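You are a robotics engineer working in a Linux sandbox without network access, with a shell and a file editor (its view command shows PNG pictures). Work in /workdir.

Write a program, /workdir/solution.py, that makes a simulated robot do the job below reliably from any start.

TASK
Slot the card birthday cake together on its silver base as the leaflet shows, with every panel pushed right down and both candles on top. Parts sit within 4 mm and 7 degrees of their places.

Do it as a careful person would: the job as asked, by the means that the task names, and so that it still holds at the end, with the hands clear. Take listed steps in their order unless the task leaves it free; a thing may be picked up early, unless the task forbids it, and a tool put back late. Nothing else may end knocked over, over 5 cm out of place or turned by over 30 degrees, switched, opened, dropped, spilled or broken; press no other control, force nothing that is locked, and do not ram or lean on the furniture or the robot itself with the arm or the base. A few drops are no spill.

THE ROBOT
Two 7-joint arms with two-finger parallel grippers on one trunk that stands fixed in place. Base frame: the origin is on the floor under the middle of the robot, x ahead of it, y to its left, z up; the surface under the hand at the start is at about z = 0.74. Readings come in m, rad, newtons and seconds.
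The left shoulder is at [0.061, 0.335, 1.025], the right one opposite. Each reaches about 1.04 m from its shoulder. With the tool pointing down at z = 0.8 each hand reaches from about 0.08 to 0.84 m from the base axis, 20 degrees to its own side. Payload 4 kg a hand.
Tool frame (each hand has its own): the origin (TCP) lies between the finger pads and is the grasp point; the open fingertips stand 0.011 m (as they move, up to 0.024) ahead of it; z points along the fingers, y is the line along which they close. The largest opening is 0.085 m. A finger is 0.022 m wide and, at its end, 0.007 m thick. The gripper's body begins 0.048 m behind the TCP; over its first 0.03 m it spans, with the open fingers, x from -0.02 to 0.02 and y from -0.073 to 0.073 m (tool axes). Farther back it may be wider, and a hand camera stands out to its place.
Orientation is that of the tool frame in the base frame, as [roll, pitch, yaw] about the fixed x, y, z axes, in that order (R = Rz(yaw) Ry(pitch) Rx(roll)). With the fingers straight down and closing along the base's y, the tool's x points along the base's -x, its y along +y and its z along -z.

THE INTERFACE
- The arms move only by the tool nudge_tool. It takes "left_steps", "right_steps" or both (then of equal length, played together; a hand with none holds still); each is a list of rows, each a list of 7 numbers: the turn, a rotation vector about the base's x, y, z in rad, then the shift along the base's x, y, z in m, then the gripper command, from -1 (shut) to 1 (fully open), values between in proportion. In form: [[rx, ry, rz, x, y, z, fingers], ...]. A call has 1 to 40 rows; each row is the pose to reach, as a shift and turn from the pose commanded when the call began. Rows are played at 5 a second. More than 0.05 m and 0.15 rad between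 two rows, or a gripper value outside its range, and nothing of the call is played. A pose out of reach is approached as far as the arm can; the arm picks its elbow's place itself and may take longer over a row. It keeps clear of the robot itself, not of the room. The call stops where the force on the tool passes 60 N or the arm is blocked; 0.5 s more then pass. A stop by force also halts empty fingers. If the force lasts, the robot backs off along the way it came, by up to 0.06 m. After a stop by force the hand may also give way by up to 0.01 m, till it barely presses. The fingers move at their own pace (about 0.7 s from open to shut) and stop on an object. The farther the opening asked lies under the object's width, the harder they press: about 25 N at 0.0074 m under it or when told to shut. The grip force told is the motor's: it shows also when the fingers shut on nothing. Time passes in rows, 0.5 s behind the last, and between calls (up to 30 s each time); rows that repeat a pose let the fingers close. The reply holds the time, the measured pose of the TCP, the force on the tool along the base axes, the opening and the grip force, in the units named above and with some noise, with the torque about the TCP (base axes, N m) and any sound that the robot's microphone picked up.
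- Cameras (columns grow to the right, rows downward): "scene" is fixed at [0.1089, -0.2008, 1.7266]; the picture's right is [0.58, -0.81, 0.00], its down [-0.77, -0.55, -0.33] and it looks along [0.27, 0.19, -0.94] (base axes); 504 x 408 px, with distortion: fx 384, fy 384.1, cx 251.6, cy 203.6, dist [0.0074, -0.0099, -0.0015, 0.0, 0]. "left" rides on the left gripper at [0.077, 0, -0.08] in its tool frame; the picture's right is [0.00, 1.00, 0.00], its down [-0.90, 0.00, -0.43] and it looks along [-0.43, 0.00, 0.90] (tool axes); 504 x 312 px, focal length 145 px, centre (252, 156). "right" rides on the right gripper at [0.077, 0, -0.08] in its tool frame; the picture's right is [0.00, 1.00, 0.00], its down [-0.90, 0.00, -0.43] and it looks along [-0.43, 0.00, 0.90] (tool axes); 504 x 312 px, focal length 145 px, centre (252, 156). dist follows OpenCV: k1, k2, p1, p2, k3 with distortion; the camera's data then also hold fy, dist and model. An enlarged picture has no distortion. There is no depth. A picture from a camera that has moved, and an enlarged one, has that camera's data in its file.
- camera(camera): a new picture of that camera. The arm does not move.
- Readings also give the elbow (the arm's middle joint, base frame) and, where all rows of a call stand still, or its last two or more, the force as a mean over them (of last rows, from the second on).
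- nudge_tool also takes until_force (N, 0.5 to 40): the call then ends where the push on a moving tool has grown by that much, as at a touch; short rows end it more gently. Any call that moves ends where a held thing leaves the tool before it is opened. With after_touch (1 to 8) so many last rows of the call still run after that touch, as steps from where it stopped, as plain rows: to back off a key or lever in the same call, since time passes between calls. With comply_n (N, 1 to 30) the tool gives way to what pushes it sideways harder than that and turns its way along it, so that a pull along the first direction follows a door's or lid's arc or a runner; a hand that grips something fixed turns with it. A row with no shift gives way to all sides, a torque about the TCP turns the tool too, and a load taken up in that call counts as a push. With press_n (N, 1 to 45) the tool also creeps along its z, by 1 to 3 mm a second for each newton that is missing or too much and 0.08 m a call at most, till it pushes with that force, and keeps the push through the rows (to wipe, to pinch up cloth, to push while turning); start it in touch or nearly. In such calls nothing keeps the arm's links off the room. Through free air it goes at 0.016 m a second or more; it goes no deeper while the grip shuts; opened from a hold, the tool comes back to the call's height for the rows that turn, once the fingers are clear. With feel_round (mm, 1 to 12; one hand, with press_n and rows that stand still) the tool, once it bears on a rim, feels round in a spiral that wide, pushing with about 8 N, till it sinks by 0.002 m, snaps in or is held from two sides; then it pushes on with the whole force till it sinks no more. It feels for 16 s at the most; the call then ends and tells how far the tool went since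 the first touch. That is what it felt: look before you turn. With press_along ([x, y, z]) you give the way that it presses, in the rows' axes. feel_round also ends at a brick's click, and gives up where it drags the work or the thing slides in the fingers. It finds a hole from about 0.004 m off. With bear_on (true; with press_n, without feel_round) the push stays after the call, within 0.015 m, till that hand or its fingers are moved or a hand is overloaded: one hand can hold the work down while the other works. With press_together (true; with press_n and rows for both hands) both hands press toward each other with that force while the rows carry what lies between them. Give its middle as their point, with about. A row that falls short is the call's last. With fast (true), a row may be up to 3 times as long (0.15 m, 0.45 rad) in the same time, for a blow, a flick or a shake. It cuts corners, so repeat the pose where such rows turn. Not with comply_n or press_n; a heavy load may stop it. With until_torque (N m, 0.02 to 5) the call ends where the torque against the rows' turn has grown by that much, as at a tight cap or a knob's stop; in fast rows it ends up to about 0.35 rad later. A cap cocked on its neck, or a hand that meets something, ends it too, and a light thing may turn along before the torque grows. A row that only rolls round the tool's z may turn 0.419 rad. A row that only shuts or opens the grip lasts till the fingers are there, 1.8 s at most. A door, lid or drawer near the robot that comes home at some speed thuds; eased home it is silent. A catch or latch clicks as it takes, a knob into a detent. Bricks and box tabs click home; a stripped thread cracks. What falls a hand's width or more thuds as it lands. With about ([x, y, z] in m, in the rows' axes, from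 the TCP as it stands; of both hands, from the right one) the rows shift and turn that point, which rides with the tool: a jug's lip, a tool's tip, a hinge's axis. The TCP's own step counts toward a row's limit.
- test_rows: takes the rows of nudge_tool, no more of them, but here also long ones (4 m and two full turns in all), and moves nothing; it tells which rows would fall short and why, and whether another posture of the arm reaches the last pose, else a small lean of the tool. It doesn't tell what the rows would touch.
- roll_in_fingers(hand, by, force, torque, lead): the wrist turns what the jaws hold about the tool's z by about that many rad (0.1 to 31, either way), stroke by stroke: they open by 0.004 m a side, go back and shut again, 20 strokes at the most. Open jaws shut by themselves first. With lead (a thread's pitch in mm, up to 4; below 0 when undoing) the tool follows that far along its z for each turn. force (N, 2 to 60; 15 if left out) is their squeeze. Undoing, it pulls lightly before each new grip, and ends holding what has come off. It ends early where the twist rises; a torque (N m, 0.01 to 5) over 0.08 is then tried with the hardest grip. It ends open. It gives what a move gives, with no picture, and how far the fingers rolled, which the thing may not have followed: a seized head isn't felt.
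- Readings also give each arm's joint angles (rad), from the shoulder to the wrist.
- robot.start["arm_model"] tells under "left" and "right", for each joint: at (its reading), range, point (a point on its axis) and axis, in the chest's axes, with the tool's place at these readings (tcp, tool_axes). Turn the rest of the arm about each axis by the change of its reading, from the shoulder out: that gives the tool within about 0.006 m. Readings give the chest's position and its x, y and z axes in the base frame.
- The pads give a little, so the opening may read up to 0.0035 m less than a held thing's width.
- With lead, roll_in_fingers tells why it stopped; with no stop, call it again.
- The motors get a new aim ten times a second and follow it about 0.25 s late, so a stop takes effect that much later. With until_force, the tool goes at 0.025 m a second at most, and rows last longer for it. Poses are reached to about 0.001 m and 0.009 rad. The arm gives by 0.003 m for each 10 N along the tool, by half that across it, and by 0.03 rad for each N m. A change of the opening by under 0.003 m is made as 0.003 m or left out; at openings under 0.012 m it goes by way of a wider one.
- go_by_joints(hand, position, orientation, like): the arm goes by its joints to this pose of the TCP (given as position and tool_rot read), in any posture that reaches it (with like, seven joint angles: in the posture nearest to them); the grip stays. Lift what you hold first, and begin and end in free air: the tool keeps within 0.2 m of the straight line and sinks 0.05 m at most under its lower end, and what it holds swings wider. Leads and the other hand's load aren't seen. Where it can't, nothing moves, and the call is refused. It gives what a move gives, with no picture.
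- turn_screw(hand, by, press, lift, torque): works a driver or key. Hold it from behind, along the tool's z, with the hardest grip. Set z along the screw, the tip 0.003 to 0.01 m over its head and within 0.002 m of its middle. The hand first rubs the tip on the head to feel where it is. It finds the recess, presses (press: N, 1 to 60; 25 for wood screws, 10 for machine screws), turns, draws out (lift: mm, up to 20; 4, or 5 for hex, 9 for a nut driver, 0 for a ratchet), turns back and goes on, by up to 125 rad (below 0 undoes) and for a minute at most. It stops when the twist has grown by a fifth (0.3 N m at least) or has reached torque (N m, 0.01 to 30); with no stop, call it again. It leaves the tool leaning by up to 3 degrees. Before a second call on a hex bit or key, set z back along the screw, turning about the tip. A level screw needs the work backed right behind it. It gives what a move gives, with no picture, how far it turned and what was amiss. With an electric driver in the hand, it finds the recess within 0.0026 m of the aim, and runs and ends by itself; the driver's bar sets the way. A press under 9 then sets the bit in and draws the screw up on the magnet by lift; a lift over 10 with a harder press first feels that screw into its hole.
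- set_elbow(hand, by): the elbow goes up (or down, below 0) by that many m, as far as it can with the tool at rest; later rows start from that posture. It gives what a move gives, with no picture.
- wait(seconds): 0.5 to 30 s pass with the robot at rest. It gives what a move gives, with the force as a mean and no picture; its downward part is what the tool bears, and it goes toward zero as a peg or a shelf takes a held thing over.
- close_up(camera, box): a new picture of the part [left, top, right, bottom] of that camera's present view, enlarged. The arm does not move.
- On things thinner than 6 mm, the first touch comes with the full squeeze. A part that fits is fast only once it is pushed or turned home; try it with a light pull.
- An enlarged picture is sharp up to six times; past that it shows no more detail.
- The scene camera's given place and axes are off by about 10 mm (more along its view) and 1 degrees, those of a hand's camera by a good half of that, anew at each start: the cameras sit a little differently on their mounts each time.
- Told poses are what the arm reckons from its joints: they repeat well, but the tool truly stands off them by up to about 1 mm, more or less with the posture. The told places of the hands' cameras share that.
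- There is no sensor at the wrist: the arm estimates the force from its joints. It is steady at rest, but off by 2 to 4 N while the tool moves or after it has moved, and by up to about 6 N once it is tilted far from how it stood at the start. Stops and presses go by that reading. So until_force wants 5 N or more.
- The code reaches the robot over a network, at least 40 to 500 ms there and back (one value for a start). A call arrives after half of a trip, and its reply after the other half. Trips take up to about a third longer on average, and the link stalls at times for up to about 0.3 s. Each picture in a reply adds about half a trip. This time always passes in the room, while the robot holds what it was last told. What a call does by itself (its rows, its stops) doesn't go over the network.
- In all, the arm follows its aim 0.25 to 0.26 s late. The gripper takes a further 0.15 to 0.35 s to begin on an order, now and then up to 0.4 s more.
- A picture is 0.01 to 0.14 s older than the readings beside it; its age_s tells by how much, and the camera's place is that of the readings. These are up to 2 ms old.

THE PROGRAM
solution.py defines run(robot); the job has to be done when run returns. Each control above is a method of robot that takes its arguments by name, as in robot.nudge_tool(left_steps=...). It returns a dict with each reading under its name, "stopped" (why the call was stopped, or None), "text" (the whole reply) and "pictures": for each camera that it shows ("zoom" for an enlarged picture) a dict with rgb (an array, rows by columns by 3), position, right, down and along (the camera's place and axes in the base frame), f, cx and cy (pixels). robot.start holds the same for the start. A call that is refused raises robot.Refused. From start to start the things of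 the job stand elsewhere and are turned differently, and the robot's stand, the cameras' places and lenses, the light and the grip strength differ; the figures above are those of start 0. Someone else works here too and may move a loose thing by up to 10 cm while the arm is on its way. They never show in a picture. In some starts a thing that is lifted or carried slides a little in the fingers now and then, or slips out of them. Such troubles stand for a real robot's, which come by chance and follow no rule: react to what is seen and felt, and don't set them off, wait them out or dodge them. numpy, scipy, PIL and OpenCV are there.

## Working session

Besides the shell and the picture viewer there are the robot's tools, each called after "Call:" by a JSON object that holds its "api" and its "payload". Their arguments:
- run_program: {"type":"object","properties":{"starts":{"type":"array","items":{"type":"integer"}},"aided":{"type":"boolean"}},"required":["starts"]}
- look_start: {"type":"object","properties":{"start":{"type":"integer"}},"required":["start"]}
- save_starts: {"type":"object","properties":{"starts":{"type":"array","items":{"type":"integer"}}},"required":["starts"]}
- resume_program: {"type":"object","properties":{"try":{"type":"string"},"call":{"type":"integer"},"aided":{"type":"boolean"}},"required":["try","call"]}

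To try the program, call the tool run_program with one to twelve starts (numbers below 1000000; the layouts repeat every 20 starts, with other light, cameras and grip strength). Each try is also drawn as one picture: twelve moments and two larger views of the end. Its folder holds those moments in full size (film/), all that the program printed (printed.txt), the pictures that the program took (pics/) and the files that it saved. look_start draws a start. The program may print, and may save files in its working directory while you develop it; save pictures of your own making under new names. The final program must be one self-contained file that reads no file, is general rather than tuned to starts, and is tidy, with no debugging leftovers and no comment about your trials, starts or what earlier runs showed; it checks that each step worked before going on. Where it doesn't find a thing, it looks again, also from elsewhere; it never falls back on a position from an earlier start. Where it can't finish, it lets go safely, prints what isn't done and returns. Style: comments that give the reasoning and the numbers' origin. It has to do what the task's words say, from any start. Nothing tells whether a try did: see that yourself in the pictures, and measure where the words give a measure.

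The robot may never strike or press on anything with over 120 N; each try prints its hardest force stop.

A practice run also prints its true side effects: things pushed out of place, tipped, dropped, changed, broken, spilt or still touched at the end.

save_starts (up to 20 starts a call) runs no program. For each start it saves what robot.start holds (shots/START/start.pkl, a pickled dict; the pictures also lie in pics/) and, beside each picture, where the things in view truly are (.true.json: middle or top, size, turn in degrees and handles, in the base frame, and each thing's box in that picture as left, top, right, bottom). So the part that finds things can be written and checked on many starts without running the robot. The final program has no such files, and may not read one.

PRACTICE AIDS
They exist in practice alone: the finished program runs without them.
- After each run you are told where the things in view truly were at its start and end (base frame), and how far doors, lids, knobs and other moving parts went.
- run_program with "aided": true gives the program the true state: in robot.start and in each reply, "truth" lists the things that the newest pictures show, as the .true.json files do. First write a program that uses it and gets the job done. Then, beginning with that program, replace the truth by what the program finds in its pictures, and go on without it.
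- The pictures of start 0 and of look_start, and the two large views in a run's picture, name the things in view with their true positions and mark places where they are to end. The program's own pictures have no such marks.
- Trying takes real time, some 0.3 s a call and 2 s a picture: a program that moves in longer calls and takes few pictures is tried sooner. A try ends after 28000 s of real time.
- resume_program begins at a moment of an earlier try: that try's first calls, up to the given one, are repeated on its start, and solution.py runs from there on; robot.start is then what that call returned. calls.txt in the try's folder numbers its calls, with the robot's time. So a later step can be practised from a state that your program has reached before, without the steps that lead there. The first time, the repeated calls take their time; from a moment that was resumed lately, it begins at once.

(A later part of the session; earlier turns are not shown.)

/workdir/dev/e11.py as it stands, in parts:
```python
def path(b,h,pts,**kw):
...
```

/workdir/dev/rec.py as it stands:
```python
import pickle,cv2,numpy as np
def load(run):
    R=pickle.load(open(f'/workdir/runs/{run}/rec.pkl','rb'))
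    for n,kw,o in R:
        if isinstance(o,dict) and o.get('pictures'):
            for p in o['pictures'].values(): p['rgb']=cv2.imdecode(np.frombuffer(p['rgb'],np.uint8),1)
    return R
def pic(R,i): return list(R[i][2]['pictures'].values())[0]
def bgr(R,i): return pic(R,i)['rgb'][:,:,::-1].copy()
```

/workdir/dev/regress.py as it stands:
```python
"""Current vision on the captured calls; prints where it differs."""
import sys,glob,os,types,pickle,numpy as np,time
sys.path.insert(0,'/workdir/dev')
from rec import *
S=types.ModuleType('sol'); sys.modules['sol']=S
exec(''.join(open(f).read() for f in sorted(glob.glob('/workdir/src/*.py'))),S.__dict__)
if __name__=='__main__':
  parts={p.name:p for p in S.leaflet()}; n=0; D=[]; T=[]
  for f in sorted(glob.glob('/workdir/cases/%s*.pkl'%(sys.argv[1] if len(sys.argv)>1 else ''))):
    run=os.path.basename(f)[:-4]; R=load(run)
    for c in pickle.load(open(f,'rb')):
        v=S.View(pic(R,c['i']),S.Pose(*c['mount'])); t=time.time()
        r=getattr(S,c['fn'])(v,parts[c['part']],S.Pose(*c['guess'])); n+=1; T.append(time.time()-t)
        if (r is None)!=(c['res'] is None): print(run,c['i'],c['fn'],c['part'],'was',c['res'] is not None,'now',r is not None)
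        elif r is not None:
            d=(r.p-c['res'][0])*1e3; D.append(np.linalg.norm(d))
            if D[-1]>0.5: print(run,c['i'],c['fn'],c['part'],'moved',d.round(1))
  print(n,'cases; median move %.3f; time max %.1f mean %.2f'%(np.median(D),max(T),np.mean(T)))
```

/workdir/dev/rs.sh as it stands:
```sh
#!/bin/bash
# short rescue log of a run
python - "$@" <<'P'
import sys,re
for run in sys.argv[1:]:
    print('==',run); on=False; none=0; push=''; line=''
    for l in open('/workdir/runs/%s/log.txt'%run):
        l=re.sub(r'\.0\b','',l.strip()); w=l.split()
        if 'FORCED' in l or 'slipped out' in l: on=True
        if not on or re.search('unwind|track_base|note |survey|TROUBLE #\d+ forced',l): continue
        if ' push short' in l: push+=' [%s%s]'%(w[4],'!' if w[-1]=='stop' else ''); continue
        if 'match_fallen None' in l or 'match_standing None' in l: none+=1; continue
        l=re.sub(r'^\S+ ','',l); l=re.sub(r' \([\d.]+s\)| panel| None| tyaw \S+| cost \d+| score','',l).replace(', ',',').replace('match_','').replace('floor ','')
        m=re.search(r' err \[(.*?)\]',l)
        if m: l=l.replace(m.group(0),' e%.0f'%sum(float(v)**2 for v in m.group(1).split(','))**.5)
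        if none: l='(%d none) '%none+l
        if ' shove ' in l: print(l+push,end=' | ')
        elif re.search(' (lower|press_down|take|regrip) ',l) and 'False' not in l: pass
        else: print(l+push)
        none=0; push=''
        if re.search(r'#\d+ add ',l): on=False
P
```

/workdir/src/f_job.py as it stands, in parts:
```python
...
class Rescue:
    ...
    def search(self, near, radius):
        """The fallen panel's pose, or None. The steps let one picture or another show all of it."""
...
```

Call:
{"api": "run_program", "payload": {"starts": [1,5,7,11,12,4], "aided": true}}

```text
start 1: the program ran to its end; ended at 612 s after 296 calls; force stops 0; side effects: none; picture: runs/043_start1/film.png
truly, at the start (base frame, m): low pink card panel middle [0.328, 0.305, 0.771], turned -90.0 degrees; medium pink card panel middle [0.497, 0.305, 0.785], turned -90.0 degrees; tall pink card panel middle [0.553, 0.305, 0.798], turned -90.0 degrees; medium pink card panel middle [0.441, 0.305, 0.785], turned -90.0 degrees; low pink card panel middle [0.384, 0.305, 0.771], turned -90.0 degrees; low cream card panel middle [0.384, -0.275, 0.767], turned -90.0 degrees; medium cream card panel middle [0.44, -0.275, 0.781], turned -90.0 degrees; tall cream card panel middle [0.552, -0.275, 0.794], turned -90.0 degrees; medium cream card panel middle [0.496, -0.275, 0.781], turned -90.0 degrees; low cream card panel middle [0.328, -0.275, 0.767], turned -90.0 degrees; card candle middle [0.325, 0.055, 0.777], turned -90.0 degrees; card candle middle [0.325, -0.025, 0.777], turned -90.0 degrees; slotted silver base middle [0.465, 0.015, 0.756], turned -90.0 degrees; blue project board middle [0.44, 0.015, 0.751], turned -90.0 degrees; birthday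 cake leaflet middle [0.76, 0.061, 0.873], turned -88.0 degrees
truly, at the end (base frame, m): low pink card panel middle [0.408, 0.016, 0.774], turned -90.0 degrees; medium pink card panel middle [0.496, 0.015, 0.788], turned -90.0 degrees; tall pink card panel middle [0.466, 0.015, 0.801], turned -90.0 degrees; medium pink card panel middle [0.436, 0.016, 0.788], turned -91.0 degrees; low pink card panel middle [0.524, 0.015, 0.774], turned 90.0 degrees; low cream card panel middle [0.384, -0.275, 0.767], turned -90.0 degrees; medium cream card panel middle [0.44, -0.275, 0.781], turned -90.0 degrees; tall cream card panel middle [0.552, -0.275, 0.794], turned -90.0 degrees; medium cream card panel middle [0.496, -0.275, 0.781], turned -90.0 degrees; low cream card panel middle [0.328, -0.275, 0.767], turned -90.0 degrees; card candle middle [0.325, 0.055, 0.777], turned -90.0 degrees; card candle middle [0.325, -0.025, 0.777], turned -90.0 degrees; slotted silver base middle [0.466, 0.015, 0.756], turned -90.0 degrees; blue project board middle [0.44, 0.015, 0.751], turned -90.0 degrees; birthday cake leaflet middle [0.76, 0.061, 0.873], turned -88.0 degrees
Stopped: all drops recovered.
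Not done: tall cream panel, medium cream panel, medium cream panel, low cream panel, low cream panel, candle, candle

start 5: the program ran to its end; ended at 1168 s after 467 calls; force stops 0; side effects: none; picture: runs/043_start5/film.png
truly, at the start (base frame, m): low pink card panel middle [0.278, 0.255, 0.771], turned -90.0 degrees; medium pink card panel middle [0.447, 0.255, 0.785], turned -90.0 degrees; tall pink card panel middle [0.503, 0.255, 0.798], turned -90.0 degrees; medium pink card panel middle [0.391, 0.255, 0.785], turned -90.0 degrees; low pink card panel middle [0.334, 0.255, 0.771], turned -90.0 degrees; low cream card panel middle [0.334, -0.325, 0.767], turned -90.0 degrees; medium cream card panel middle [0.39, -0.325, 0.781], turned -90.0 degrees; tall cream card panel middle [0.502, -0.325, 0.794], turned -90.0 degrees; medium cream card panel middle [0.446, -0.325, 0.781], turned -90.0 degrees; low cream card panel middle [0.278, -0.325, 0.767], turned -90.0 degrees; card candle middle [0.275, 0.005, 0.777], turned -90.0 degrees; card candle middle [0.275, -0.075, 0.777], turned -90.0 degrees; birthday cake leaflet middle [0.688, 0.094, 0.873], turned -94.0 degrees; slotted silver base middle [0.415, -0.035, 0.756], turned -90.0 degrees; blue project board middle [0.39, -0.035, 0.751], turned -90.0 degrees
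truly, at the end (base frame, m): low pink card panel middle [0.278, 0.255, 0.771], turned -90.0 degrees; medium pink card panel middle [0.443, -0.035, 0.788], turned 91.0 degrees; tall pink card panel middle [0.413, -0.036, 0.801], turned -89.0 degrees; medium pink card panel middle [0.383, -0.036, 0.788], turned 91.0 degrees; low pink card panel middle [0.471, -0.035, 0.774], turned -89.0 degrees; low cream card panel middle [0.334, -0.325, 0.767], turned -90.0 degrees; medium cream card panel middle [0.39, -0.325, 0.781], turned -90.0 degrees; tall cream card panel middle [0.502, -0.325, 0.794], turned -90.0 degrees; medium cream card panel middle [0.446, -0.325, 0.781], turned -90.0 degrees; low cream card panel middle [0.278, -0.325, 0.767], turned -90.0 degrees; card candle middle [0.275, 0.005, 0.777], turned -90.0 degrees; card candle middle [0.275, -0.075, 0.777], turned -90.0 degrees; birthday cake leaflet middle [0.688, 0.094, 0.873], turned -94.0 degrees; slotted silver base middle [0.413, -0.036, 0.756], turned -89.0 degrees; blue project board middle [0.39, -0.035, 0.751], turned -90.0 degrees
Stopped: all drops recovered.
Not done: low pink panel, tall cream panel, medium cream panel, medium cream panel, low cream panel, low cream panel, candle, candle

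start 7: the program ran to its end; ended at 431 s after 179 calls; force stops 0; side effects: none; picture: runs/043_start7/film.png
truly, at the start (base frame, m): low pink card panel middle [0.428, 0.305, 0.771], turned -90.0 degrees; medium pink card panel middle [0.597, 0.305, 0.785], turned -90.0 degrees; tall pink card panel middle [0.653, 0.305, 0.798], turned -90.0 degrees; medium pink card panel middle [0.541, 0.305, 0.785], turned -90.0 degrees; low pink card panel middle [0.484, 0.305, 0.771], turned -90.0 degrees; low cream card panel middle [0.484, -0.275, 0.767], turned -90.0 degrees; medium cream card panel middle [0.54, -0.275, 0.781], turned -90.0 degrees; tall cream card panel middle [0.652, -0.275, 0.794], turned -90.0 degrees; medium cream card panel middle [0.596, -0.275, 0.781], turned -90.0 degrees; low cream card panel middle [0.428, -0.275, 0.767], turned -90.0 degrees; card candle middle [0.425, 0.055, 0.777], turned -90.0 degrees; card candle middle [0.425, -0.025, 0.777], turned -90.0 degrees; slotted silver base middle [0.565, 0.015, 0.756], turned -90.0 degrees; blue project board middle [0.54, 0.015, 0.751], turned -90.0 degrees; birthday cake leaflet middle [0.851, -0.047, 0.873], turned -95.0 degrees
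truly, at the end (base frame, m): low pink card panel middle [0.428, 0.305, 0.771], turned -90.0 degrees; medium pink card panel middle [0.596, 0.305, 0.785], turned -90.0 degrees; tall pink card panel middle [0.651, 0.163, 0.751], turned -12.0 degrees; medium pink card panel middle [0.54, 0.305, 0.785], turned -90.0 degrees; low pink card panel middle [0.484, 0.305, 0.771], turned -90.0 degrees; low cream card panel middle [0.484, -0.275, 0.767], turned -90.0 degrees; medium cream card panel middle [0.54, -0.275, 0.781], turned -90.0 degrees; tall cream card panel middle [0.652, -0.275, 0.794], turned -90.0 degrees; medium cream card panel middle [0.596, -0.275, 0.781], turned -90.0 degrees; low cream card panel middle [0.428, -0.275, 0.767], turned -90.0 degrees; card candle middle [0.425, 0.055, 0.777], turned -90.0 degrees; card candle middle [0.425, -0.025, 0.777], turned -90.0 degrees; slotted silver base middle [0.565, 0.015, 0.756], turned -90.0 degrees; blue project board middle [0.54, 0.015, 0.751], turned -90.0 degrees; birthday cake leaflet middle [0.851, -0.047, 0.873], turned -95.0 degrees
Stopped: the left hand did not get there: out of reach.
Not done: tall pink panel, medium pink panel, medium pink panel, low pink panel, low pink panel, tall cream panel, medium cream panel, medium cream panel, low cream panel, low cream panel, candle, candle

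start 11: the program ran to its end; ended at 929 s after 382 calls; force stops 0; side effects: none; picture: runs/043_start11/film.png
truly, at the start (base frame, m): low pink card panel middle [0.328, 0.205, 0.771], turned -90.0 degrees; medium pink card panel middle [0.497, 0.205, 0.785], turned -90.0 degrees; tall pink card panel middle [0.553, 0.205, 0.798], turned -90.0 degrees; medium pink card panel middle [0.441, 0.205, 0.785], turned -90.0 degrees; low pink card panel middle [0.384, 0.205, 0.771], turned -90.0 degrees; low cream card panel middle [0.384, -0.375, 0.767], turned -90.0 degrees; medium cream card panel middle [0.44, -0.375, 0.781], turned -90.0 degrees; tall cream card panel middle [0.552, -0.375, 0.794], turned -90.0 degrees; medium cream card panel middle [0.496, -0.375, 0.781], turned -90.0 degrees; low cream card panel middle [0.328, -0.375, 0.767], turned -90.0 degrees; card candle middle [0.325, -0.045, 0.777], turned -90.0 degrees; card candle middle [0.325, -0.125, 0.777], turned -90.0 degrees; slotted silver base middle [0.465, -0.085, 0.756], turned -90.0 degrees; blue project board middle [0.44, -0.085, 0.751], turned -90.0 degrees; birthday cake leaflet middle [0.765, -0.023, 0.873], turned -76.0 degrees
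truly, at the end (base frame, m): low pink card panel middle [0.406, -0.076, 0.774], turned -93.0 degrees; medium pink card panel middle [0.494, -0.08, 0.788], turned -93.0 degrees; tall pink card panel middle [0.464, -0.079, 0.801], turned -93.0 degrees; medium pink card panel middle [0.434, -0.077, 0.788], turned -93.0 degrees; low pink card panel middle [0.522, -0.081, 0.774], turned -93.0 degrees; low cream card panel middle [0.384, -0.375, 0.767], turned -90.0 degrees; medium cream card panel middle [0.44, -0.375, 0.781], turned -90.0 degrees; tall cream card panel middle [0.552, -0.375, 0.794], turned -90.0 degrees; medium cream card panel middle [0.496, -0.375, 0.781], turned -90.0 degrees; low cream card panel middle [0.328, -0.375, 0.767], turned -90.0 degrees; card candle middle [0.325, -0.045, 0.777], turned -90.0 degrees; card candle middle [0.325, -0.125, 0.777], turned -90.0 degrees; slotted silver base middle [0.464, -0.079, 0.756], turned -93.0 degrees; blue project board middle [0.44, -0.085, 0.751], turned -90.0 degrees; birthday cake leaflet middle [0.765, -0.023, 0.873], turned -76.0 degrees
Stopped: all drops recovered.
Not done: tall cream panel, medium cream panel, medium cream panel, low cream panel, low cream panel, candle, candle

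start 12: the program ran to its end; ended at 1209 s after 582 calls; force stops 0; side effects: none; picture: runs/043_start12/film.png
truly, at the start (base frame, m): low pink card panel middle [0.378, 0.405, 0.771], turned -90.0 degrees; medium pink card panel middle [0.547, 0.405, 0.785], turned -90.0 degrees; tall pink card panel middle [0.603, 0.405, 0.798], turned -90.0 degrees; medium pink card panel middle [0.491, 0.405, 0.785], turned -90.0 degrees; low pink card panel middle [0.434, 0.405, 0.771], turned -90.0 degrees; low cream card panel middle [0.434, -0.175, 0.767], turned -90.0 degrees; medium cream card panel middle [0.49, -0.175, 0.781], turned -90.0 degrees; tall cream card panel middle [0.602, -0.175, 0.794], turned -90.0 degrees; medium cream card panel middle [0.546, -0.175, 0.781], turned -90.0 degrees; low cream card panel middle [0.378, -0.175, 0.767], turned -90.0 degrees; card candle middle [0.375, 0.155, 0.777], turned -90.0 degrees; card candle middle [0.375, 0.075, 0.777], turned -90.0 degrees; slotted silver base middle [0.515, 0.115, 0.756], turned -90.0 degrees; blue project board middle [0.49, 0.115, 0.751], turned -90.0 degrees; birthday cake leaflet middle [0.806, 0.153, 0.873], turned -85.0 degrees
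truly, at the end (base frame, m): low pink card panel middle [0.378, 0.405, 0.771], turned -90.0 degrees; medium pink card panel middle [0.545, 0.116, 0.788], turned -90.0 degrees; tall pink card panel middle [0.515, 0.116, 0.801], turned -90.0 degrees; medium pink card panel middle [0.485, 0.116, 0.788], turned -90.0 degrees; low pink card panel middle [0.573, 0.116, 0.774], turned 90.0 degrees; low cream card panel middle [0.434, -0.175, 0.767], turned -90.0 degrees; medium cream card panel middle [0.49, -0.175, 0.781], turned -90.0 degrees; tall cream card panel middle [0.602, -0.175, 0.794], turned -90.0 degrees; medium cream card panel middle [0.546, -0.175, 0.781], turned -90.0 degrees; low cream card panel middle [0.378, -0.175, 0.767], turned -90.0 degrees; card candle middle [0.375, 0.155, 0.777], turned -90.0 degrees; card candle middle [0.375, 0.075, 0.777], turned -90.0 degrees; slotted silver base middle [0.515, 0.116, 0.756], turned -90.0 degrees; blue project board middle [0.49, 0.115, 0.751], turned -90.0 degrees
Stopped: all drops recovered.
Not done: low pink panel, tall cream panel, medium cream panel, medium cream panel, low cream panel, low cream panel, candle, candle

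start 4: the program ran to its end; ended at 691 s after 265 calls; force stops 0; side effects: none; picture: runs/043_start4/film.png
truly, at the start (base frame, m): low pink card panel middle [0.278, 0.355, 0.771], turned -90.0 degrees; medium pink card panel middle [0.447, 0.355, 0.785], turned -90.0 degrees; tall pink card panel middle [0.503, 0.355, 0.798], turned -90.0 degrees; medium pink card panel middle [0.391, 0.355, 0.785], turned -90.0 degrees; low pink card panel middle [0.334, 0.355, 0.771], turned -90.0 degrees; low cream card panel middle [0.334, -0.225, 0.767], turned -90.0 degrees; medium cream card panel middle [0.39, -0.225, 0.781], turned -90.0 degrees; tall cream card panel middle [0.502, -0.225, 0.794], turned -90.0 degrees; medium cream card panel middle [0.446, -0.225, 0.781], turned -90.0 degrees; low cream card panel middle [0.278, -0.225, 0.767], turned -90.0 degrees; card candle middle [0.275, 0.105, 0.777], turned -90.0 degrees; card candle middle [0.275, 0.025, 0.777], turned -90.0 degrees; birthday cake leaflet middle [0.684, 0.133, 0.873], turned -90.0 degrees; slotted silver base middle [0.415, 0.065, 0.756], turned -90.0 degrees; blue project board middle [0.39, 0.065, 0.751], turned -90.0 degrees
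truly, at the end (base frame, m): low pink card panel middle [0.278, 0.355, 0.771], turned -90.0 degrees; medium pink card panel middle [0.446, 0.355, 0.785], turned -90.0 degrees; tall pink card panel middle [0.241, 0.219, 0.751], turned -11.0 degrees; medium pink card panel middle [0.39, 0.355, 0.785], turned -90.0 degrees; low pink card panel middle [0.334, 0.355, 0.771], turned -90.0 degrees; low cream card panel middle [0.334, -0.225, 0.767], turned -90.0 degrees; medium cream card panel middle [0.39, -0.225, 0.781], turned -90.0 degrees; tall cream card panel middle [0.502, -0.225, 0.794], turned -90.0 degrees; medium cream card panel middle [0.446, -0.225, 0.781], turned -90.0 degrees; low cream card panel middle [0.278, -0.225, 0.767], turned -90.0 degrees; card candle middle [0.275, 0.105, 0.777], turned -90.0 degrees; card candle middle [0.275, 0.025, 0.777], turned -90.0 degrees; slotted silver base middle [0.415, 0.065, 0.756], turned -90.0 degrees; blue project board middle [0.39, 0.065, 0.751], turned -90.0 degrees; birthday cake leaflet middle [0.704, 0.128, 0.873], turned -93.0 degrees
Stopped: the right hand did not get there: out of reach.
Not done: tall pink panel, medium pink panel, medium pink panel, low pink panel, low pink panel, tall cream panel, medium cream panel, medium cream panel, low cream panel, low cream panel, candle, candle
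```

```bash
cd /workdir && dev/rs.sh 043_start7 043_start4 | cut -c1-200
```

```text
== 043_start7
FORCED DROP #42 row 6 of 12 at [590,98,977]
#47 fallen at [587,173,754] up 170 tilt 90 0.82 e3 ttilt 90
#53 shove left [532,143,750] -> [621,103] True goal [646,164] [3.5] [1.2!] | #55 fallen at [592,171,753] up 171 tilt 90 0.80 e3 ttilt 90
#61 shove left [538,141,750] -> [628,102] True goal [651,164] [3.4] [1.3!] | #63 fallen at [609,165,753] up 174 tilt 90 0.83 e2 ttilt 90
#69 shove left [557,126,750] -> [651,117] True goal [683,178] [3.7!] [1!] | #71 fallen at [624,164,753] up -179 tilt 90 0.68 e2 ttilt 90
#77 shove left [678,215,750] -> [639,224] True goal [608,165] [3.4] [1.6] | #79 fallen at [610,166,753] up -175 tilt 90 0.84 e2 ttilt 90
#85 shove left [565,123,750] -> [636,111] True goal [660,171] [3.6] [1.3!] | #87 fallen at [638,162,753] up -172 tilt 90 0.85 e2 ttilt 90
#93 shove left [684,232,750] -> [624,238] True goal [617,163] [3.7] [1] | #95 fallen at [612,164,753] up -168 tilt 90 0.85 e2 ttilt 90
#101 shove left [572,117,750] -> [670,112] True goal [669,178] [3.5] [1.4!] | #103 fallen at [655,163,753] up -164 tilt 90 0.84 e2 ttilt 90
#109 shove left [696,219,750] -> [628,217] True goal [622,157] [3.6] [1.4] | #111 fallen at [636,161,753] up -160 tilt 90 0.85 e2 ttilt 90
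#117 shove left [640,89,750] -> [694,126] True goal [657,177] [3.4] [1] | #119 fallen at [660,174,753] up -138 tilt 90 0.86 e2 ttilt 90
#125 shove left [679,236,750] -> [650,221] True goal [648,164] [3.7] [1.1] | #127 fallen at [650,166,753] up -134 tilt 90 0.84 e2 ttilt 90
#133 shove left [686,105,750] -> [716,137] True goal [664,177] [3.4] [-0.6] | #135 fallen at [655,164,753] up -109 tilt 90 0.81 e2 ttilt 90
#141 shove left [713,121,750] -> [715,143] True goal [654,170] [-0.2] [0.9] | #143 fallen at [654,163,753] up -105 tilt 90 0.82 e2 ttilt 90
#149 shove left [691,104,750] -> [692,118] True goal [653,167] [3.4] [0] | #151 fallen at [654,167,753] up -102 tilt 90 0.83 e2 ttilt 90
#157 shove left [690,114,750] -> [679,120] True goal [652,168] [3.6] [0.4] | #159 fallen at [653,167,753] up -103 tilt 90 0.82 e2 ttilt 90
#165 shove left [657,90,750] -> [656,102] True goal [653,170] [3.3] [0.2] | #167 fallen at [653,169,753] up -102 tilt 90 0.80 e2 ttilt 90
#173 shove left [704,214,750] -> [699,203] True goal [652,167] [3.5] [1.3] | #175 fallen at [652,167,753] up -102 tilt 90 0.82 e2 ttilt 90
TEXT #177 left hand out of reach,approached as far as the arm can: row 6 (row 6: joint 4 at its end (1 is at the shoulder); short by 0.007 m and 0.017 rad)
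TROUBLE #177 the left hand did not get there: out of reach
== 043_start4
FORCED DROP #42 row 5 of 12 at [451,189,978]
#47 fallen at [439,230,753] up 158 tilt 90 0.83 e2 ttilt 90
#53 shove left [393,170,750] -> [490,156] True goal [488,222] [3.4!] [1.4!] | #55 fallen at [472,227,753] up 163 tilt 90 0.84 e3 ttilt 90
#61 shove left [542,272,750] -> [494,287] True goal [450,225] [3.4] [1.4] | #63 fallen at [452,230,753] up 171 tilt 90 0.84 e3 ttilt 90
#69 shove left [422,166,750] -> [505,152] True goal [505,217] [3.5] [1.1] | #71 fallen at [495,222,753] up -179 tilt 90 0.83 e2 ttilt 90
#77 shove left [547,287,750] -> [481,286] True goal [467,212] [3.4] [1.5] | #79 fallen at [466,218,753] up -170 tilt 90 0.84 e3 ttilt 90
#85 shove left [425,172,750] -> [523,164] True goal [524,230] [3.4] [1.6] | #87 fallen at [508,216,753] up -164 tilt 90 0.85 e2 ttilt 90
#93 shove left [546,284,750] -> [476,281] True goal [480,214] [3.4] [1.4!] | #95 fallen at [482,214,753] up -158 tilt 90 0.84 e3 ttilt 90
#101 shove left [489,144,750] -> [564,173] True goal [531,227] [3.4] [0.4] | #103 fallen at [516,228,753] up -149 tilt 90 0.84 e3 ttilt 90
#109 shove left [546,285,750] -> [490,268] True goal [487,213] [3.5] [1.2] | #111 fallen at [498,221,753] up -147 tilt 90 0.84 e2 ttilt 90
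#117 shove left [525,279,750] -> [493,268] True goal [483,211] [3.4] [1.6] | #119 fallen at [487,216,753] up -145 tilt 90 0.84 e2 ttilt 90
#125 shove left [511,149,750] -> [568,190] True goal [522,236] [3.6] [-0.3] | #127 fallen at [499,219,753] up -124 tilt 90 0.81 e3 ttilt 90
#133 shove left [432,200,750] -> [487,181] True goal [533,218] [3.4] [1.4] | #135 fallen at [508,216,753] up -120 tilt 90 0.81 e3 ttilt 90
#140 shove left [602,187,743] -> [567,221] False goal [478,229] [33.8!] | #142 fallen at [508,216,753] up -120 tilt 90 0.84 e3 ttilt 90
#148 shove left [562,162,750] -> [571,195] True goal [509,227] [-0.2] [0.2] | #150 fallen at [507,214,753] up -110 tilt 90 0.81 e3 ttilt 90
#156 shove left [602,198,743] -> [566,223] False goal [477,224] [1.2] [-0.1] | #158 fallen at [475,216,753] up -99 tilt 90 0.84 e3 ttilt 90
#164 shove left [542,193,750] -> [475,205] True goal [417,230] [3.4] [1.3] | #166 fallen at [428,227,753] up -106 tilt 90 0.84 e3 ttilt 90
#172 shove left [525,221,750] -> [387,225] True goal [299,226] [3.5] [1.2] | (2 none) #178 fallen at [364,228,753] up -106 tilt 90 0.80 e3 ttilt 90
#184 shove left [340,290,750] -> [335,272] True goal [364,220] [3.4!] [1] | #186 fallen at [363,221,753] up -100 tilt 90 0.83 e3 ttilt 90
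#192 shove left [459,221,750] -> [339,212] True goal [253,218] [3.4] [1.6!] | #194 fallen at [290,214,753] up -100 tilt 90 0.83 e2 ttilt 90
#200 shove left [356,188,750] -> [301,197] True goal [244,227] [3.5] [1.4] | #202 fallen at [259,222,753] up -106 tilt 90 0.80 e3 ttilt 90
#208 shove left [355,221,750] -> [330,228] True goal [241,223] [3.6!] [0.4] | #210 fallen at [243,224,753] up -100 tilt 90 0.84 e2 ttilt 90
#217 shove right [281,176,750] -> [267,175] True goal [240,224] [3.6] [1.1] | #220 fallen at [241,224,753] up -101 tilt 90 0.84 e3 ttilt 90
#227 shove right [189,186,743] -> [191,197] False goal [242,226] [-0.2] [-0.1] | #230 fallen at [242,225,753] up -103 tilt 90 0.85 e3 ttilt 90
#237 shove right [253,288,750] -> [248,277] True goal [241,223] [3.6] [0.1] | #240 fallen at [241,222,753] up -102 tilt 90 0.84 e2 ttilt 90
#247 shove right [221,150,750] -> [221,162] True goal [241,225] [-0.5] [0.2] | #250 fallen at [241,222,753] up -102 tilt 90 0.84 e2 ttilt 90
#257 shove right [238,147,750] -> [237,159] True goal [241,225] [3.6] [0.8] | #260 fallen at [241,224,753] up -102 tilt 90 0.85 e3 ttilt 90
TEXT #263 right hand out of reach,approached as far as the arm can: row 12 (row 12: the arm would meet the other arm; short by 0.003 m and 0 rad)
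TROUBLE #263 the right hand did not get there: out of reach<stdin>:7: SyntaxWarning: invalid escape sequence '\d'
```

```bash
cd /workdir && for s in 1 5 11 12; do echo == $s; dev/rs.sh 043_start$s | awk '/ shove /{n++; next} {if(n) printf "(%d shoves) ",n; n=0; print}' | cut -c1-110; done
```

```text
== 1
== 043_start1
FORCED DROP #88 row 8 of 12 at [435,15,952]
#93 fallen at [449,74,793] up -3 tilt 26 0.69 e2 ttilt 27
#99 pinch True left width 2.4 [-0.1]
#102 held from guess [-0.4,1.4,-0] tilt -0.5 e0 ttilt 0
#111 retrieve medium pink True
#123 add medium pink
FORCED DROP #134 row 5 of 12 at [462,140,924]
#139 fallen at [462,191,752] up -1 tilt 86 0.81 e1 ttilt 90
#141 fallen at [462,191,752] up -0 tilt 86 0.82 e1 ttilt 90
(1 shoves) #151 fallen at [376,179,752] up -53 tilt 84 0.72 e2 ttilt 90
(1 shoves) #161 fallen at [358,157,752] up -53 tilt 86 0.80 e1 ttilt 90
(1 shoves) #171 fallen at [331,184,752] up -88 tilt 86 0.80 e2 ttilt 90
(1 shoves) #181 fallen at [296,175,753] up -89 tilt 86 0.74 e2 ttilt 90
#188 scoop True left width 2.4 [-0.2]
#191 held from guess [-0.8,0.4,1.6] tilt -7.4 e1 ttilt 8
#200 retrieve low pink True
#212 add low pink
FORCED DROP #223 row 5 of 12 at [373,138,923]
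#228 fallen at [325,215,753] up 180 tilt 100 0.70 e3 ttilt 90
#230 fallen at [325,215,753] up 180 tilt 98 0.75 e2 ttilt 90
(1 shoves) #242 fallen at [356,209,753] up -137 tilt 96 0.77 e2 ttilt 90
(1 shoves) #252 fallen at [330,168,752] up -105 tilt 88 0.85 e2 ttilt 90
(1 shoves) #262 fallen at [292,178,753] up -105 tilt 88 0.85 e2 ttilt 90
#269 scoop True left width 2.4 [-0.4]
#272 held from guess [-2.5,1.4,1.6] tilt -4.8 e1 ttilt 5
#281 retrieve low pink True
#293 add low pink
== 5
== 043_start5
FORCED DROP #64 row 8 of 12 at [446,-35,953]
#69 fallen at [480,23,764] up -2 tilt 100 0.85 e2 ttilt 99
(8 shoves) #151 scoop True left width 2.5 [-0.2]
#154 held from guess [-2.4,-1.7,2.4] tilt -3.2 e1 ttilt 3
#163 retrieve medium pink True
#175 add medium pink
FORCED DROP #186 row 8 of 12 at [382,-38,952]
#191 fallen at [395,-24,794] up 2 tilt 26 0.62 e2 ttilt 25
(14 shoves) TROUBLE #317 the base is not in view [3.3!] [0.3]
(3 shoves) #345 scoop True left width 2.5 [0.1]
#348 held from guess [-2.2,-2.3,2] tilt -4.3 e1 ttilt 5
#357 retrieve medium pink True
#369 add medium pink
FORCED DROP #380 row 2 of 12 at [354,213,925]
(9 none) #403 fallen at [331,254,776] up 1 tilt 144 0.38 e7 ttilt 3
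#405 fallen at [280,255,776] up 179 tilt 128 0.48 e7 ttilt 0
(2 none) #411 fallen at [331,253,777] up 0 tilt 146 0.39 e8 ttilt 3
#413 fallen at [280,254,777] up 179 tilt 128 0.49 e8 ttilt 0
(4 none) #423 fallen at [439,-14,785] up 1 tilt 146 0.60 e289 ttilt 3
#426 fallen at [444,-15,783] up -2 tilt 42 0.72 e291 ttilt 3
#428 fallen at [386,-71,810] up -131 tilt 70 0.45 e330 ttilt 3
(1 none) #433 fallen at [380,-25,784] up 1 tilt 144 0.80 e283 ttilt 3
(1 none) #438 fallen at [410,-22,808] up 4 tilt 162 0.41 e289 ttilt 3
(1 none) #441 retrieve low pink False
#448 standing from guess [0.7,-0.4,0] yaw 90 e1 ttilt 3
#464 add low pink
== 11
== 043_start11
FORCED DROP #42 row 7 of 12 at [477,-43,978]
#47 fallen at [466,58,759] up 173 tilt 94 0.80 e2 ttilt 93
(10 shoves) #157 scoop True left width 2.3 [-0.1]
#160 held from guess [-0.9,0.7,-3.2] tilt 2.2 e1 ttilt 2
#169 retrieve tall pink True
#181 add tall pink
FORCED DROP #192 row 1 of 11 at [494,206,953]
(5 none) #207 fallen at [495,207,785] up -5 tilt 2 0.35 e2 ttilt 3
(13 none) #233 retrieve medium pink False
#240 standing from guess [0.5,0.3,0] yaw 90.2 e1 ttilt 3
#256 add medium pink
FORCED DROP #311 row 5 of 12 at [373,46,925]
#316 fallen at [329,108,752] up 180 tilt 86 0.60 e2 ttilt 90
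#318 fallen at [329,108,752] up 180 tilt 86 0.72 e2 ttilt 90
(1 shoves) #328 fallen at [360,105,752] up -133 tilt 86 0.77 e2 ttilt 90
(1 shoves) #338 fallen at [345,72,753] up -102 tilt 86 0.81 e2 ttilt 90
(1 shoves) #348 fallen at [293,82,753] up -102 tilt 88 0.86 e2 ttilt 90
#355 scoop True left width 2.3 [-0.2]
#358 held from guess [-4.3,-0.3,2] tilt -5.1 e1 ttilt 6
#367 retrieve low pink True
#379 add low pink
== 12
== 043_start12
FORCED DROP #42 row 6 of 12 at [540,198,979]
#47 fallen at [531,281,753] up 165 tilt 90 0.83 e2 ttilt 90
(28 shoves) #293 scoop True left width 2.4 [-0.1]
#296 held from guess [-3.3,-1.9,0.7] tilt -1.9 e2 ttilt 3
#305 retrieve tall pink True
#317 add tall pink
FORCED DROP #328 row 2 of 12 at [546,364,954]
(19 none) #369 retrieve medium pink False
#376 standing from guess [-0.8,0,0] yaw -90 e2 ttilt 2
#392 add medium pink
FORCED DROP #425 row 1 of 12 at [434,405,926]
(15 none) #460 fallen at [483,121,834] up -176 tilt 99 0.66 e294 ttilt 2
#462 fallen at [513,100,807] up -7 tilt 156 0.51 e316 ttilt 2
#464 fallen at [515,174,814] up -78 tilt 100 0.55 e246 ttilt 2
(3 none) #470 retrieve low pink False
#477 standing from guess [0.2,0.1,0] yaw -89.9 e2 ttilt 2
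STOP #482 stopped in row 6 (left hand): the held thing left the tool; the commanded pose is now the measured o
TROUBLE #482 it slipped out of the fingers
#486 fallen at [460,404,759] up -0 tilt 104 0.70 e1 ttilt 109
#488 fallen at [460,404,758] up 0 tilt 106 0.73 e1 ttilt 109
(1 shoves) #498 fallen at [460,275,753] up -0 tilt 86 0.82 e2 ttilt 90
(1 shoves) #508 fallen at [438,271,752] up -7 tilt 94 0.85 e2 ttilt 90
(1 shoves) #518 fallen at [406,278,753] up -61 tilt 88 0.80 e2 ttilt 90
(1 shoves) #528 fallen at [379,252,752] up -62 tilt 88 0.82 e1 ttilt 90
(1 shoves) #538 fallen at [364,272,753] up -103 tilt 88 0.84 e2 ttilt 90
(1 shoves) #548 fallen at [342,277,752] up -103 tilt 88 0.78 e2 ttilt 90
#555 scoop True left width 2.4 [0.2]
#558 held from guess [-3.2,-0.5,2] tilt -5.7 e2 ttilt 6
#567 retrieve low pink True
#579 add low pink<stdin>:7: SyntaxWarning: invalid escape sequence '\d'
<stdin>:7: SyntaxWarning: invalid escape sequence '\d'
<stdin>:7: SyntaxWarning: invalid escape sequence '\d'
<stdin>:7: SyntaxWarning: invalid escape sequence '\d'
```

```bash
cd /workdir && sed -i "s/re.search('unwind|track_base/re.search(r'unwind|track_base/" dev/rs.sh && ls shots | head -30 | tr '\n' ' ' && python - <<'E'
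import glob,json,numpy as np
for d in sorted(glob.glob('shots/*'),key=lambda d:int(d.split('/')[1]))[:20]:
    T={}
    for f in glob.glob(d+'/pics/*.true.json'):
        j=json.load(open(f)); j=j if isinstance(j,list) else j.get('things',j)
        for t in j: T[t['name']]=t
    L=T.get('birthday cake leaflet'); B=T['slotted silver base']
    if L: print(d,np.round(np.array(L['centre'])-B['centre'],3),L['size'],L['yaw'],L['tilt'],L.get('foot_top_z'))
E
cat > dev/t22.py <<'E'
# shove details
import sys; sys.path.insert(0,'/workdir/dev')
from regress import *
import re
for run in sys.argv[1:]:
  R=load(run)
  for l in open('/workdir/runs/%s/log.txt'%run):
    m=re.search(r'#(\d+) shove (\w+) \[(.*?)\] -> \[(.*?)\] floor True',l)
    if not m: continue
    i=int(m.group(1)); h=m.group(2); a=np.array(eval(m.group(3))); b=np.array(eval(m.group(4)))
    ks=[k for k in range(i-5,i+1) if R[k][0]=='nudge_tool' and 'until_force' in R[k][1]]
    if len(ks)<2: continue
    o0,o=R[ks[0]][2],R[ks[-1]][2]; p=np.array(o[h+'_position'])*1e3
    print(run[4:],i,'len %.0f went %.0f'%(np.linalg.norm(b-a[:2]),np.linalg.norm(p[:2]-a[:2])),'z0 %.1f z1 %.1f'%(o0[h+'_position'][2]*1e3-24,p[2]-24),'F0',o0[h+'_ft_force'],'F',o[h+'_ft_force'],(o['stopped'] or '')[30:110])
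E
python dev/t22.py 043_start7 043_start4 | head -28
```

```text
0 1 10 11 12 13 14 15 16 17 18 19 2 3 4 5 6 7 8 9 shots/1 [0.295 0.046 0.117] [0.42, 0.193, 0.265] -88.0 0 [0.74, 1.005]
shots/2 [ 0.286 -0.111  0.117] [0.42, 0.193, 0.265] -83.0 0 [0.74, 1.005]
shots/3 [ 0.282 -0.084  0.117] [0.42, 0.193, 0.265] -98.0 0 [0.74, 1.005]
shots/4 [0.269 0.068 0.117] [0.42, 0.193, 0.265] -90.0 0 [0.74, 1.005]
shots/5 [0.273 0.129 0.117] [0.42, 0.193, 0.265] -94.0 0 [0.74, 1.005]
shots/6 [0.267 0.003 0.117] [0.42, 0.193, 0.265] -87.0 0 [0.74, 1.005]
shots/7 [ 0.286 -0.062  0.117] [0.42, 0.193, 0.265] -95.0 0 [0.74, 1.005]
shots/8 [ 0.252 -0.003  0.117] [0.42, 0.193, 0.265] -90.0 0 [0.74, 1.005]
shots/9 [0.279 0.011 0.117] [0.42, 0.193, 0.265] -84.0 0 [0.74, 1.005]
shots/10 [ 0.294 -0.083  0.117] [0.42, 0.193, 0.265] -78.0 0 [0.74, 1.005]
shots/11 [0.3   0.062 0.117] [0.42, 0.193, 0.265] -76.0 0 [0.74, 1.005]
shots/12 [0.291 0.038 0.117] [0.42, 0.193, 0.265] -85.0 0 [0.74, 1.005]
shots/13 [ 0.291 -0.001  0.117] [0.42, 0.193, 0.265] -90.0 0 [0.74, 1.005]
shots/14 [0.29  0.059 0.117] [0.42, 0.193, 0.265] -83.0 0 [0.74, 1.005]
shots/16 [0.259 0.108 0.117] [0.42, 0.193, 0.265] -91.0 0 [0.74, 1.005]
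shots/17 [ 0.294 -0.088  0.117] [0.42, 0.193, 0.265] -95.0 0 [0.74, 1.005]
shots/18 [0.298 0.03  0.117] [0.42, 0.193, 0.265] -97.0 0 [0.74, 1.005]
shots/19 [ 0.303 -0.025  0.117] [0.42, 0.193, 0.265] -92.0 0 [0.74, 1.005]
start7 53 len 98 went 18 z0 749.7 z1 751.9 F0 [-2.1, 0.2, 8.6] F [-0.4, -1.6, 3.3] the force on the tool changed by as much as was asked; the commanded pose now li
start7 61 len 98 went 39 z0 749.6 z1 751.9 F0 [-2.9, 0.3, 7.0] F [0.2, 0.3, 3.7]  the force on the tool changed by as much as was asked; the commanded pose now l
start7 69 len 94 went 34 z0 749.9 z1 751.9 F0 [-1.3, -1.6, 1.7] F [0.7, -0.8, 2.3]  the force on the tool changed by as much as was asked; the commanded pose now l
start7 77 len 40 went 40 z0 749.6 z1 752.2 F0 [-2.5, -1.2, 6.6] F [1.6, -1.7, 4.2] 
start7 85 len 72 went 66 z0 749.8 z1 752.1 F0 [-1.3, -0.3, 5.1] F [0.2, -0.6, 2.1]  the force on the tool changed by as much as was asked; the commanded pose now l
start7 93 len 60 went 61 z0 749.9 z1 751.9 F0 [-0.4, 0.0, 4.6] F [1.0, -0.8, 3.1] 
start7 101 len 98 went 79 z0 749.7 z1 752.1 F0 [-0.9, -0.8, 6.2] F [0.9, -0.8, 3.4]  the force on the tool changed by as much as was asked; the commanded pose now l
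start7 109 len 68 went 68 z0 749.8 z1 752.2 F0 [-1.0, -1.1, 3.7] F [1.7, 0.1, 2.9] 
start7 117 len 65 went 66 z0 749.6 z1 751.6 F0 [-1.6, -0.2, 6.1] F [-0.9, -2.2, 2.6] 
start7 125 len 33 went 32 z0 749.9 z1 752.0 F0 [0.2, -0.6, 6.1] F [2.1, 0.0, 3.1] 
start7 133 len 44 went 44 z0 749.6 z1 750.0 F0 [-0.8, -0.1, 5.0] F [-0.2, -1.1, 0.3] 
start7 141 len 22 went 22 z0 746.0 z1 752.1 F0 [-1.1, -0.4, 0.2] F [1.0, -1.4, -0.6] 
start7 149 len 14 went 14 z0 749.6 z1 750.6 F0 [-1.0, -1.2, 5.3] F [0.3, -1.4, -0.7] 
start7 157 len 13 went 11 z0 749.8 z1 751.2 F0 [-1.3, 0.5, 5.0] F [0.6, -0.9, 0.2] 
start7 165 len 12 went 11 z0 749.5 z1 750.7 F0 [-1.3, -0.2, 3.7] F [-1.1, -0.8, -0.8] 
start7 173 len 12 went 12 z0 749.7 z1 752.0 F0 [-1.9, -0.9, 5.3] F [1.9, -1.3, 1.6] 
start4 53 len 98 went 63 z0 749.8 z1 752.2 F0 [-1.1, 1.1, 0.9] F [-0.9, 0.3, 2.3]  the force on the tool changed by as much as was asked; the commanded pose now l
start4 61 len 50 went 51 z0 749.8 z1 752.2 F0 [-2.7, 0.0, 6.3] F [0.7, 0.1, 2.8] 
start4 69 len 84 went 83 z0 749.9 z1 752.0 F0 [-2.1, -0.2, 7.3] F [-2.6, 0.1, 2.8] 
start4 77 len 66 went 67 z0 749.8 z1 752.3 F0 [-2.5, 1.2, 6.8] F [1.1, 0.1, 2.9] 
start4 85 len 98 went 98 z0 749.8 z1 752.4 F0 [-3.2, 2.0, 7.8] F [-2.1, 1.2, 3.6] 
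start4 93 len 70 went 63 z0 749.8 z1 752.2 F0 [-3.0, 0.9, 7.0] F [-1.6, 0.8, 4.5]  the force on the tool changed by as much as was asked; the commanded pose now l
start4 101 len 80 went 80 z0 749.8 z1 751.2 F0 [-3.3, 0.8, 6.4] F [-1.7, 1.4, 0.9] 
start4 109 len 59 went 58 z0 749.9 z1 752.1 F0 [-2.2, 0.6, 5.8] F [0.4, 0.3, 3.0] 
start4 117 len 34 went 35 z0 749.8 z1 752.4 F0 [-2.8, 0.3, 6.9] F [-0.9, 0.5, 2.3] 
start4 125 len 70 went 70 z0 750.0 z1 750.7 F0 [-3.2, 2.2, 7.9] F [-0.8, 1.2, 0.2] 
start4 133 len 58 went 57 z0 749.8 z1 752.2 F0 [-1.4, 1.4, 7.2] F [-2.5, 1.7, 3.1] 
start4 148 len 34 went 34 z0 746.2 z1 751.6 F0 [-0.9, 0.8, 0.0] F [-1.4, 0.7, 0.0] 
```

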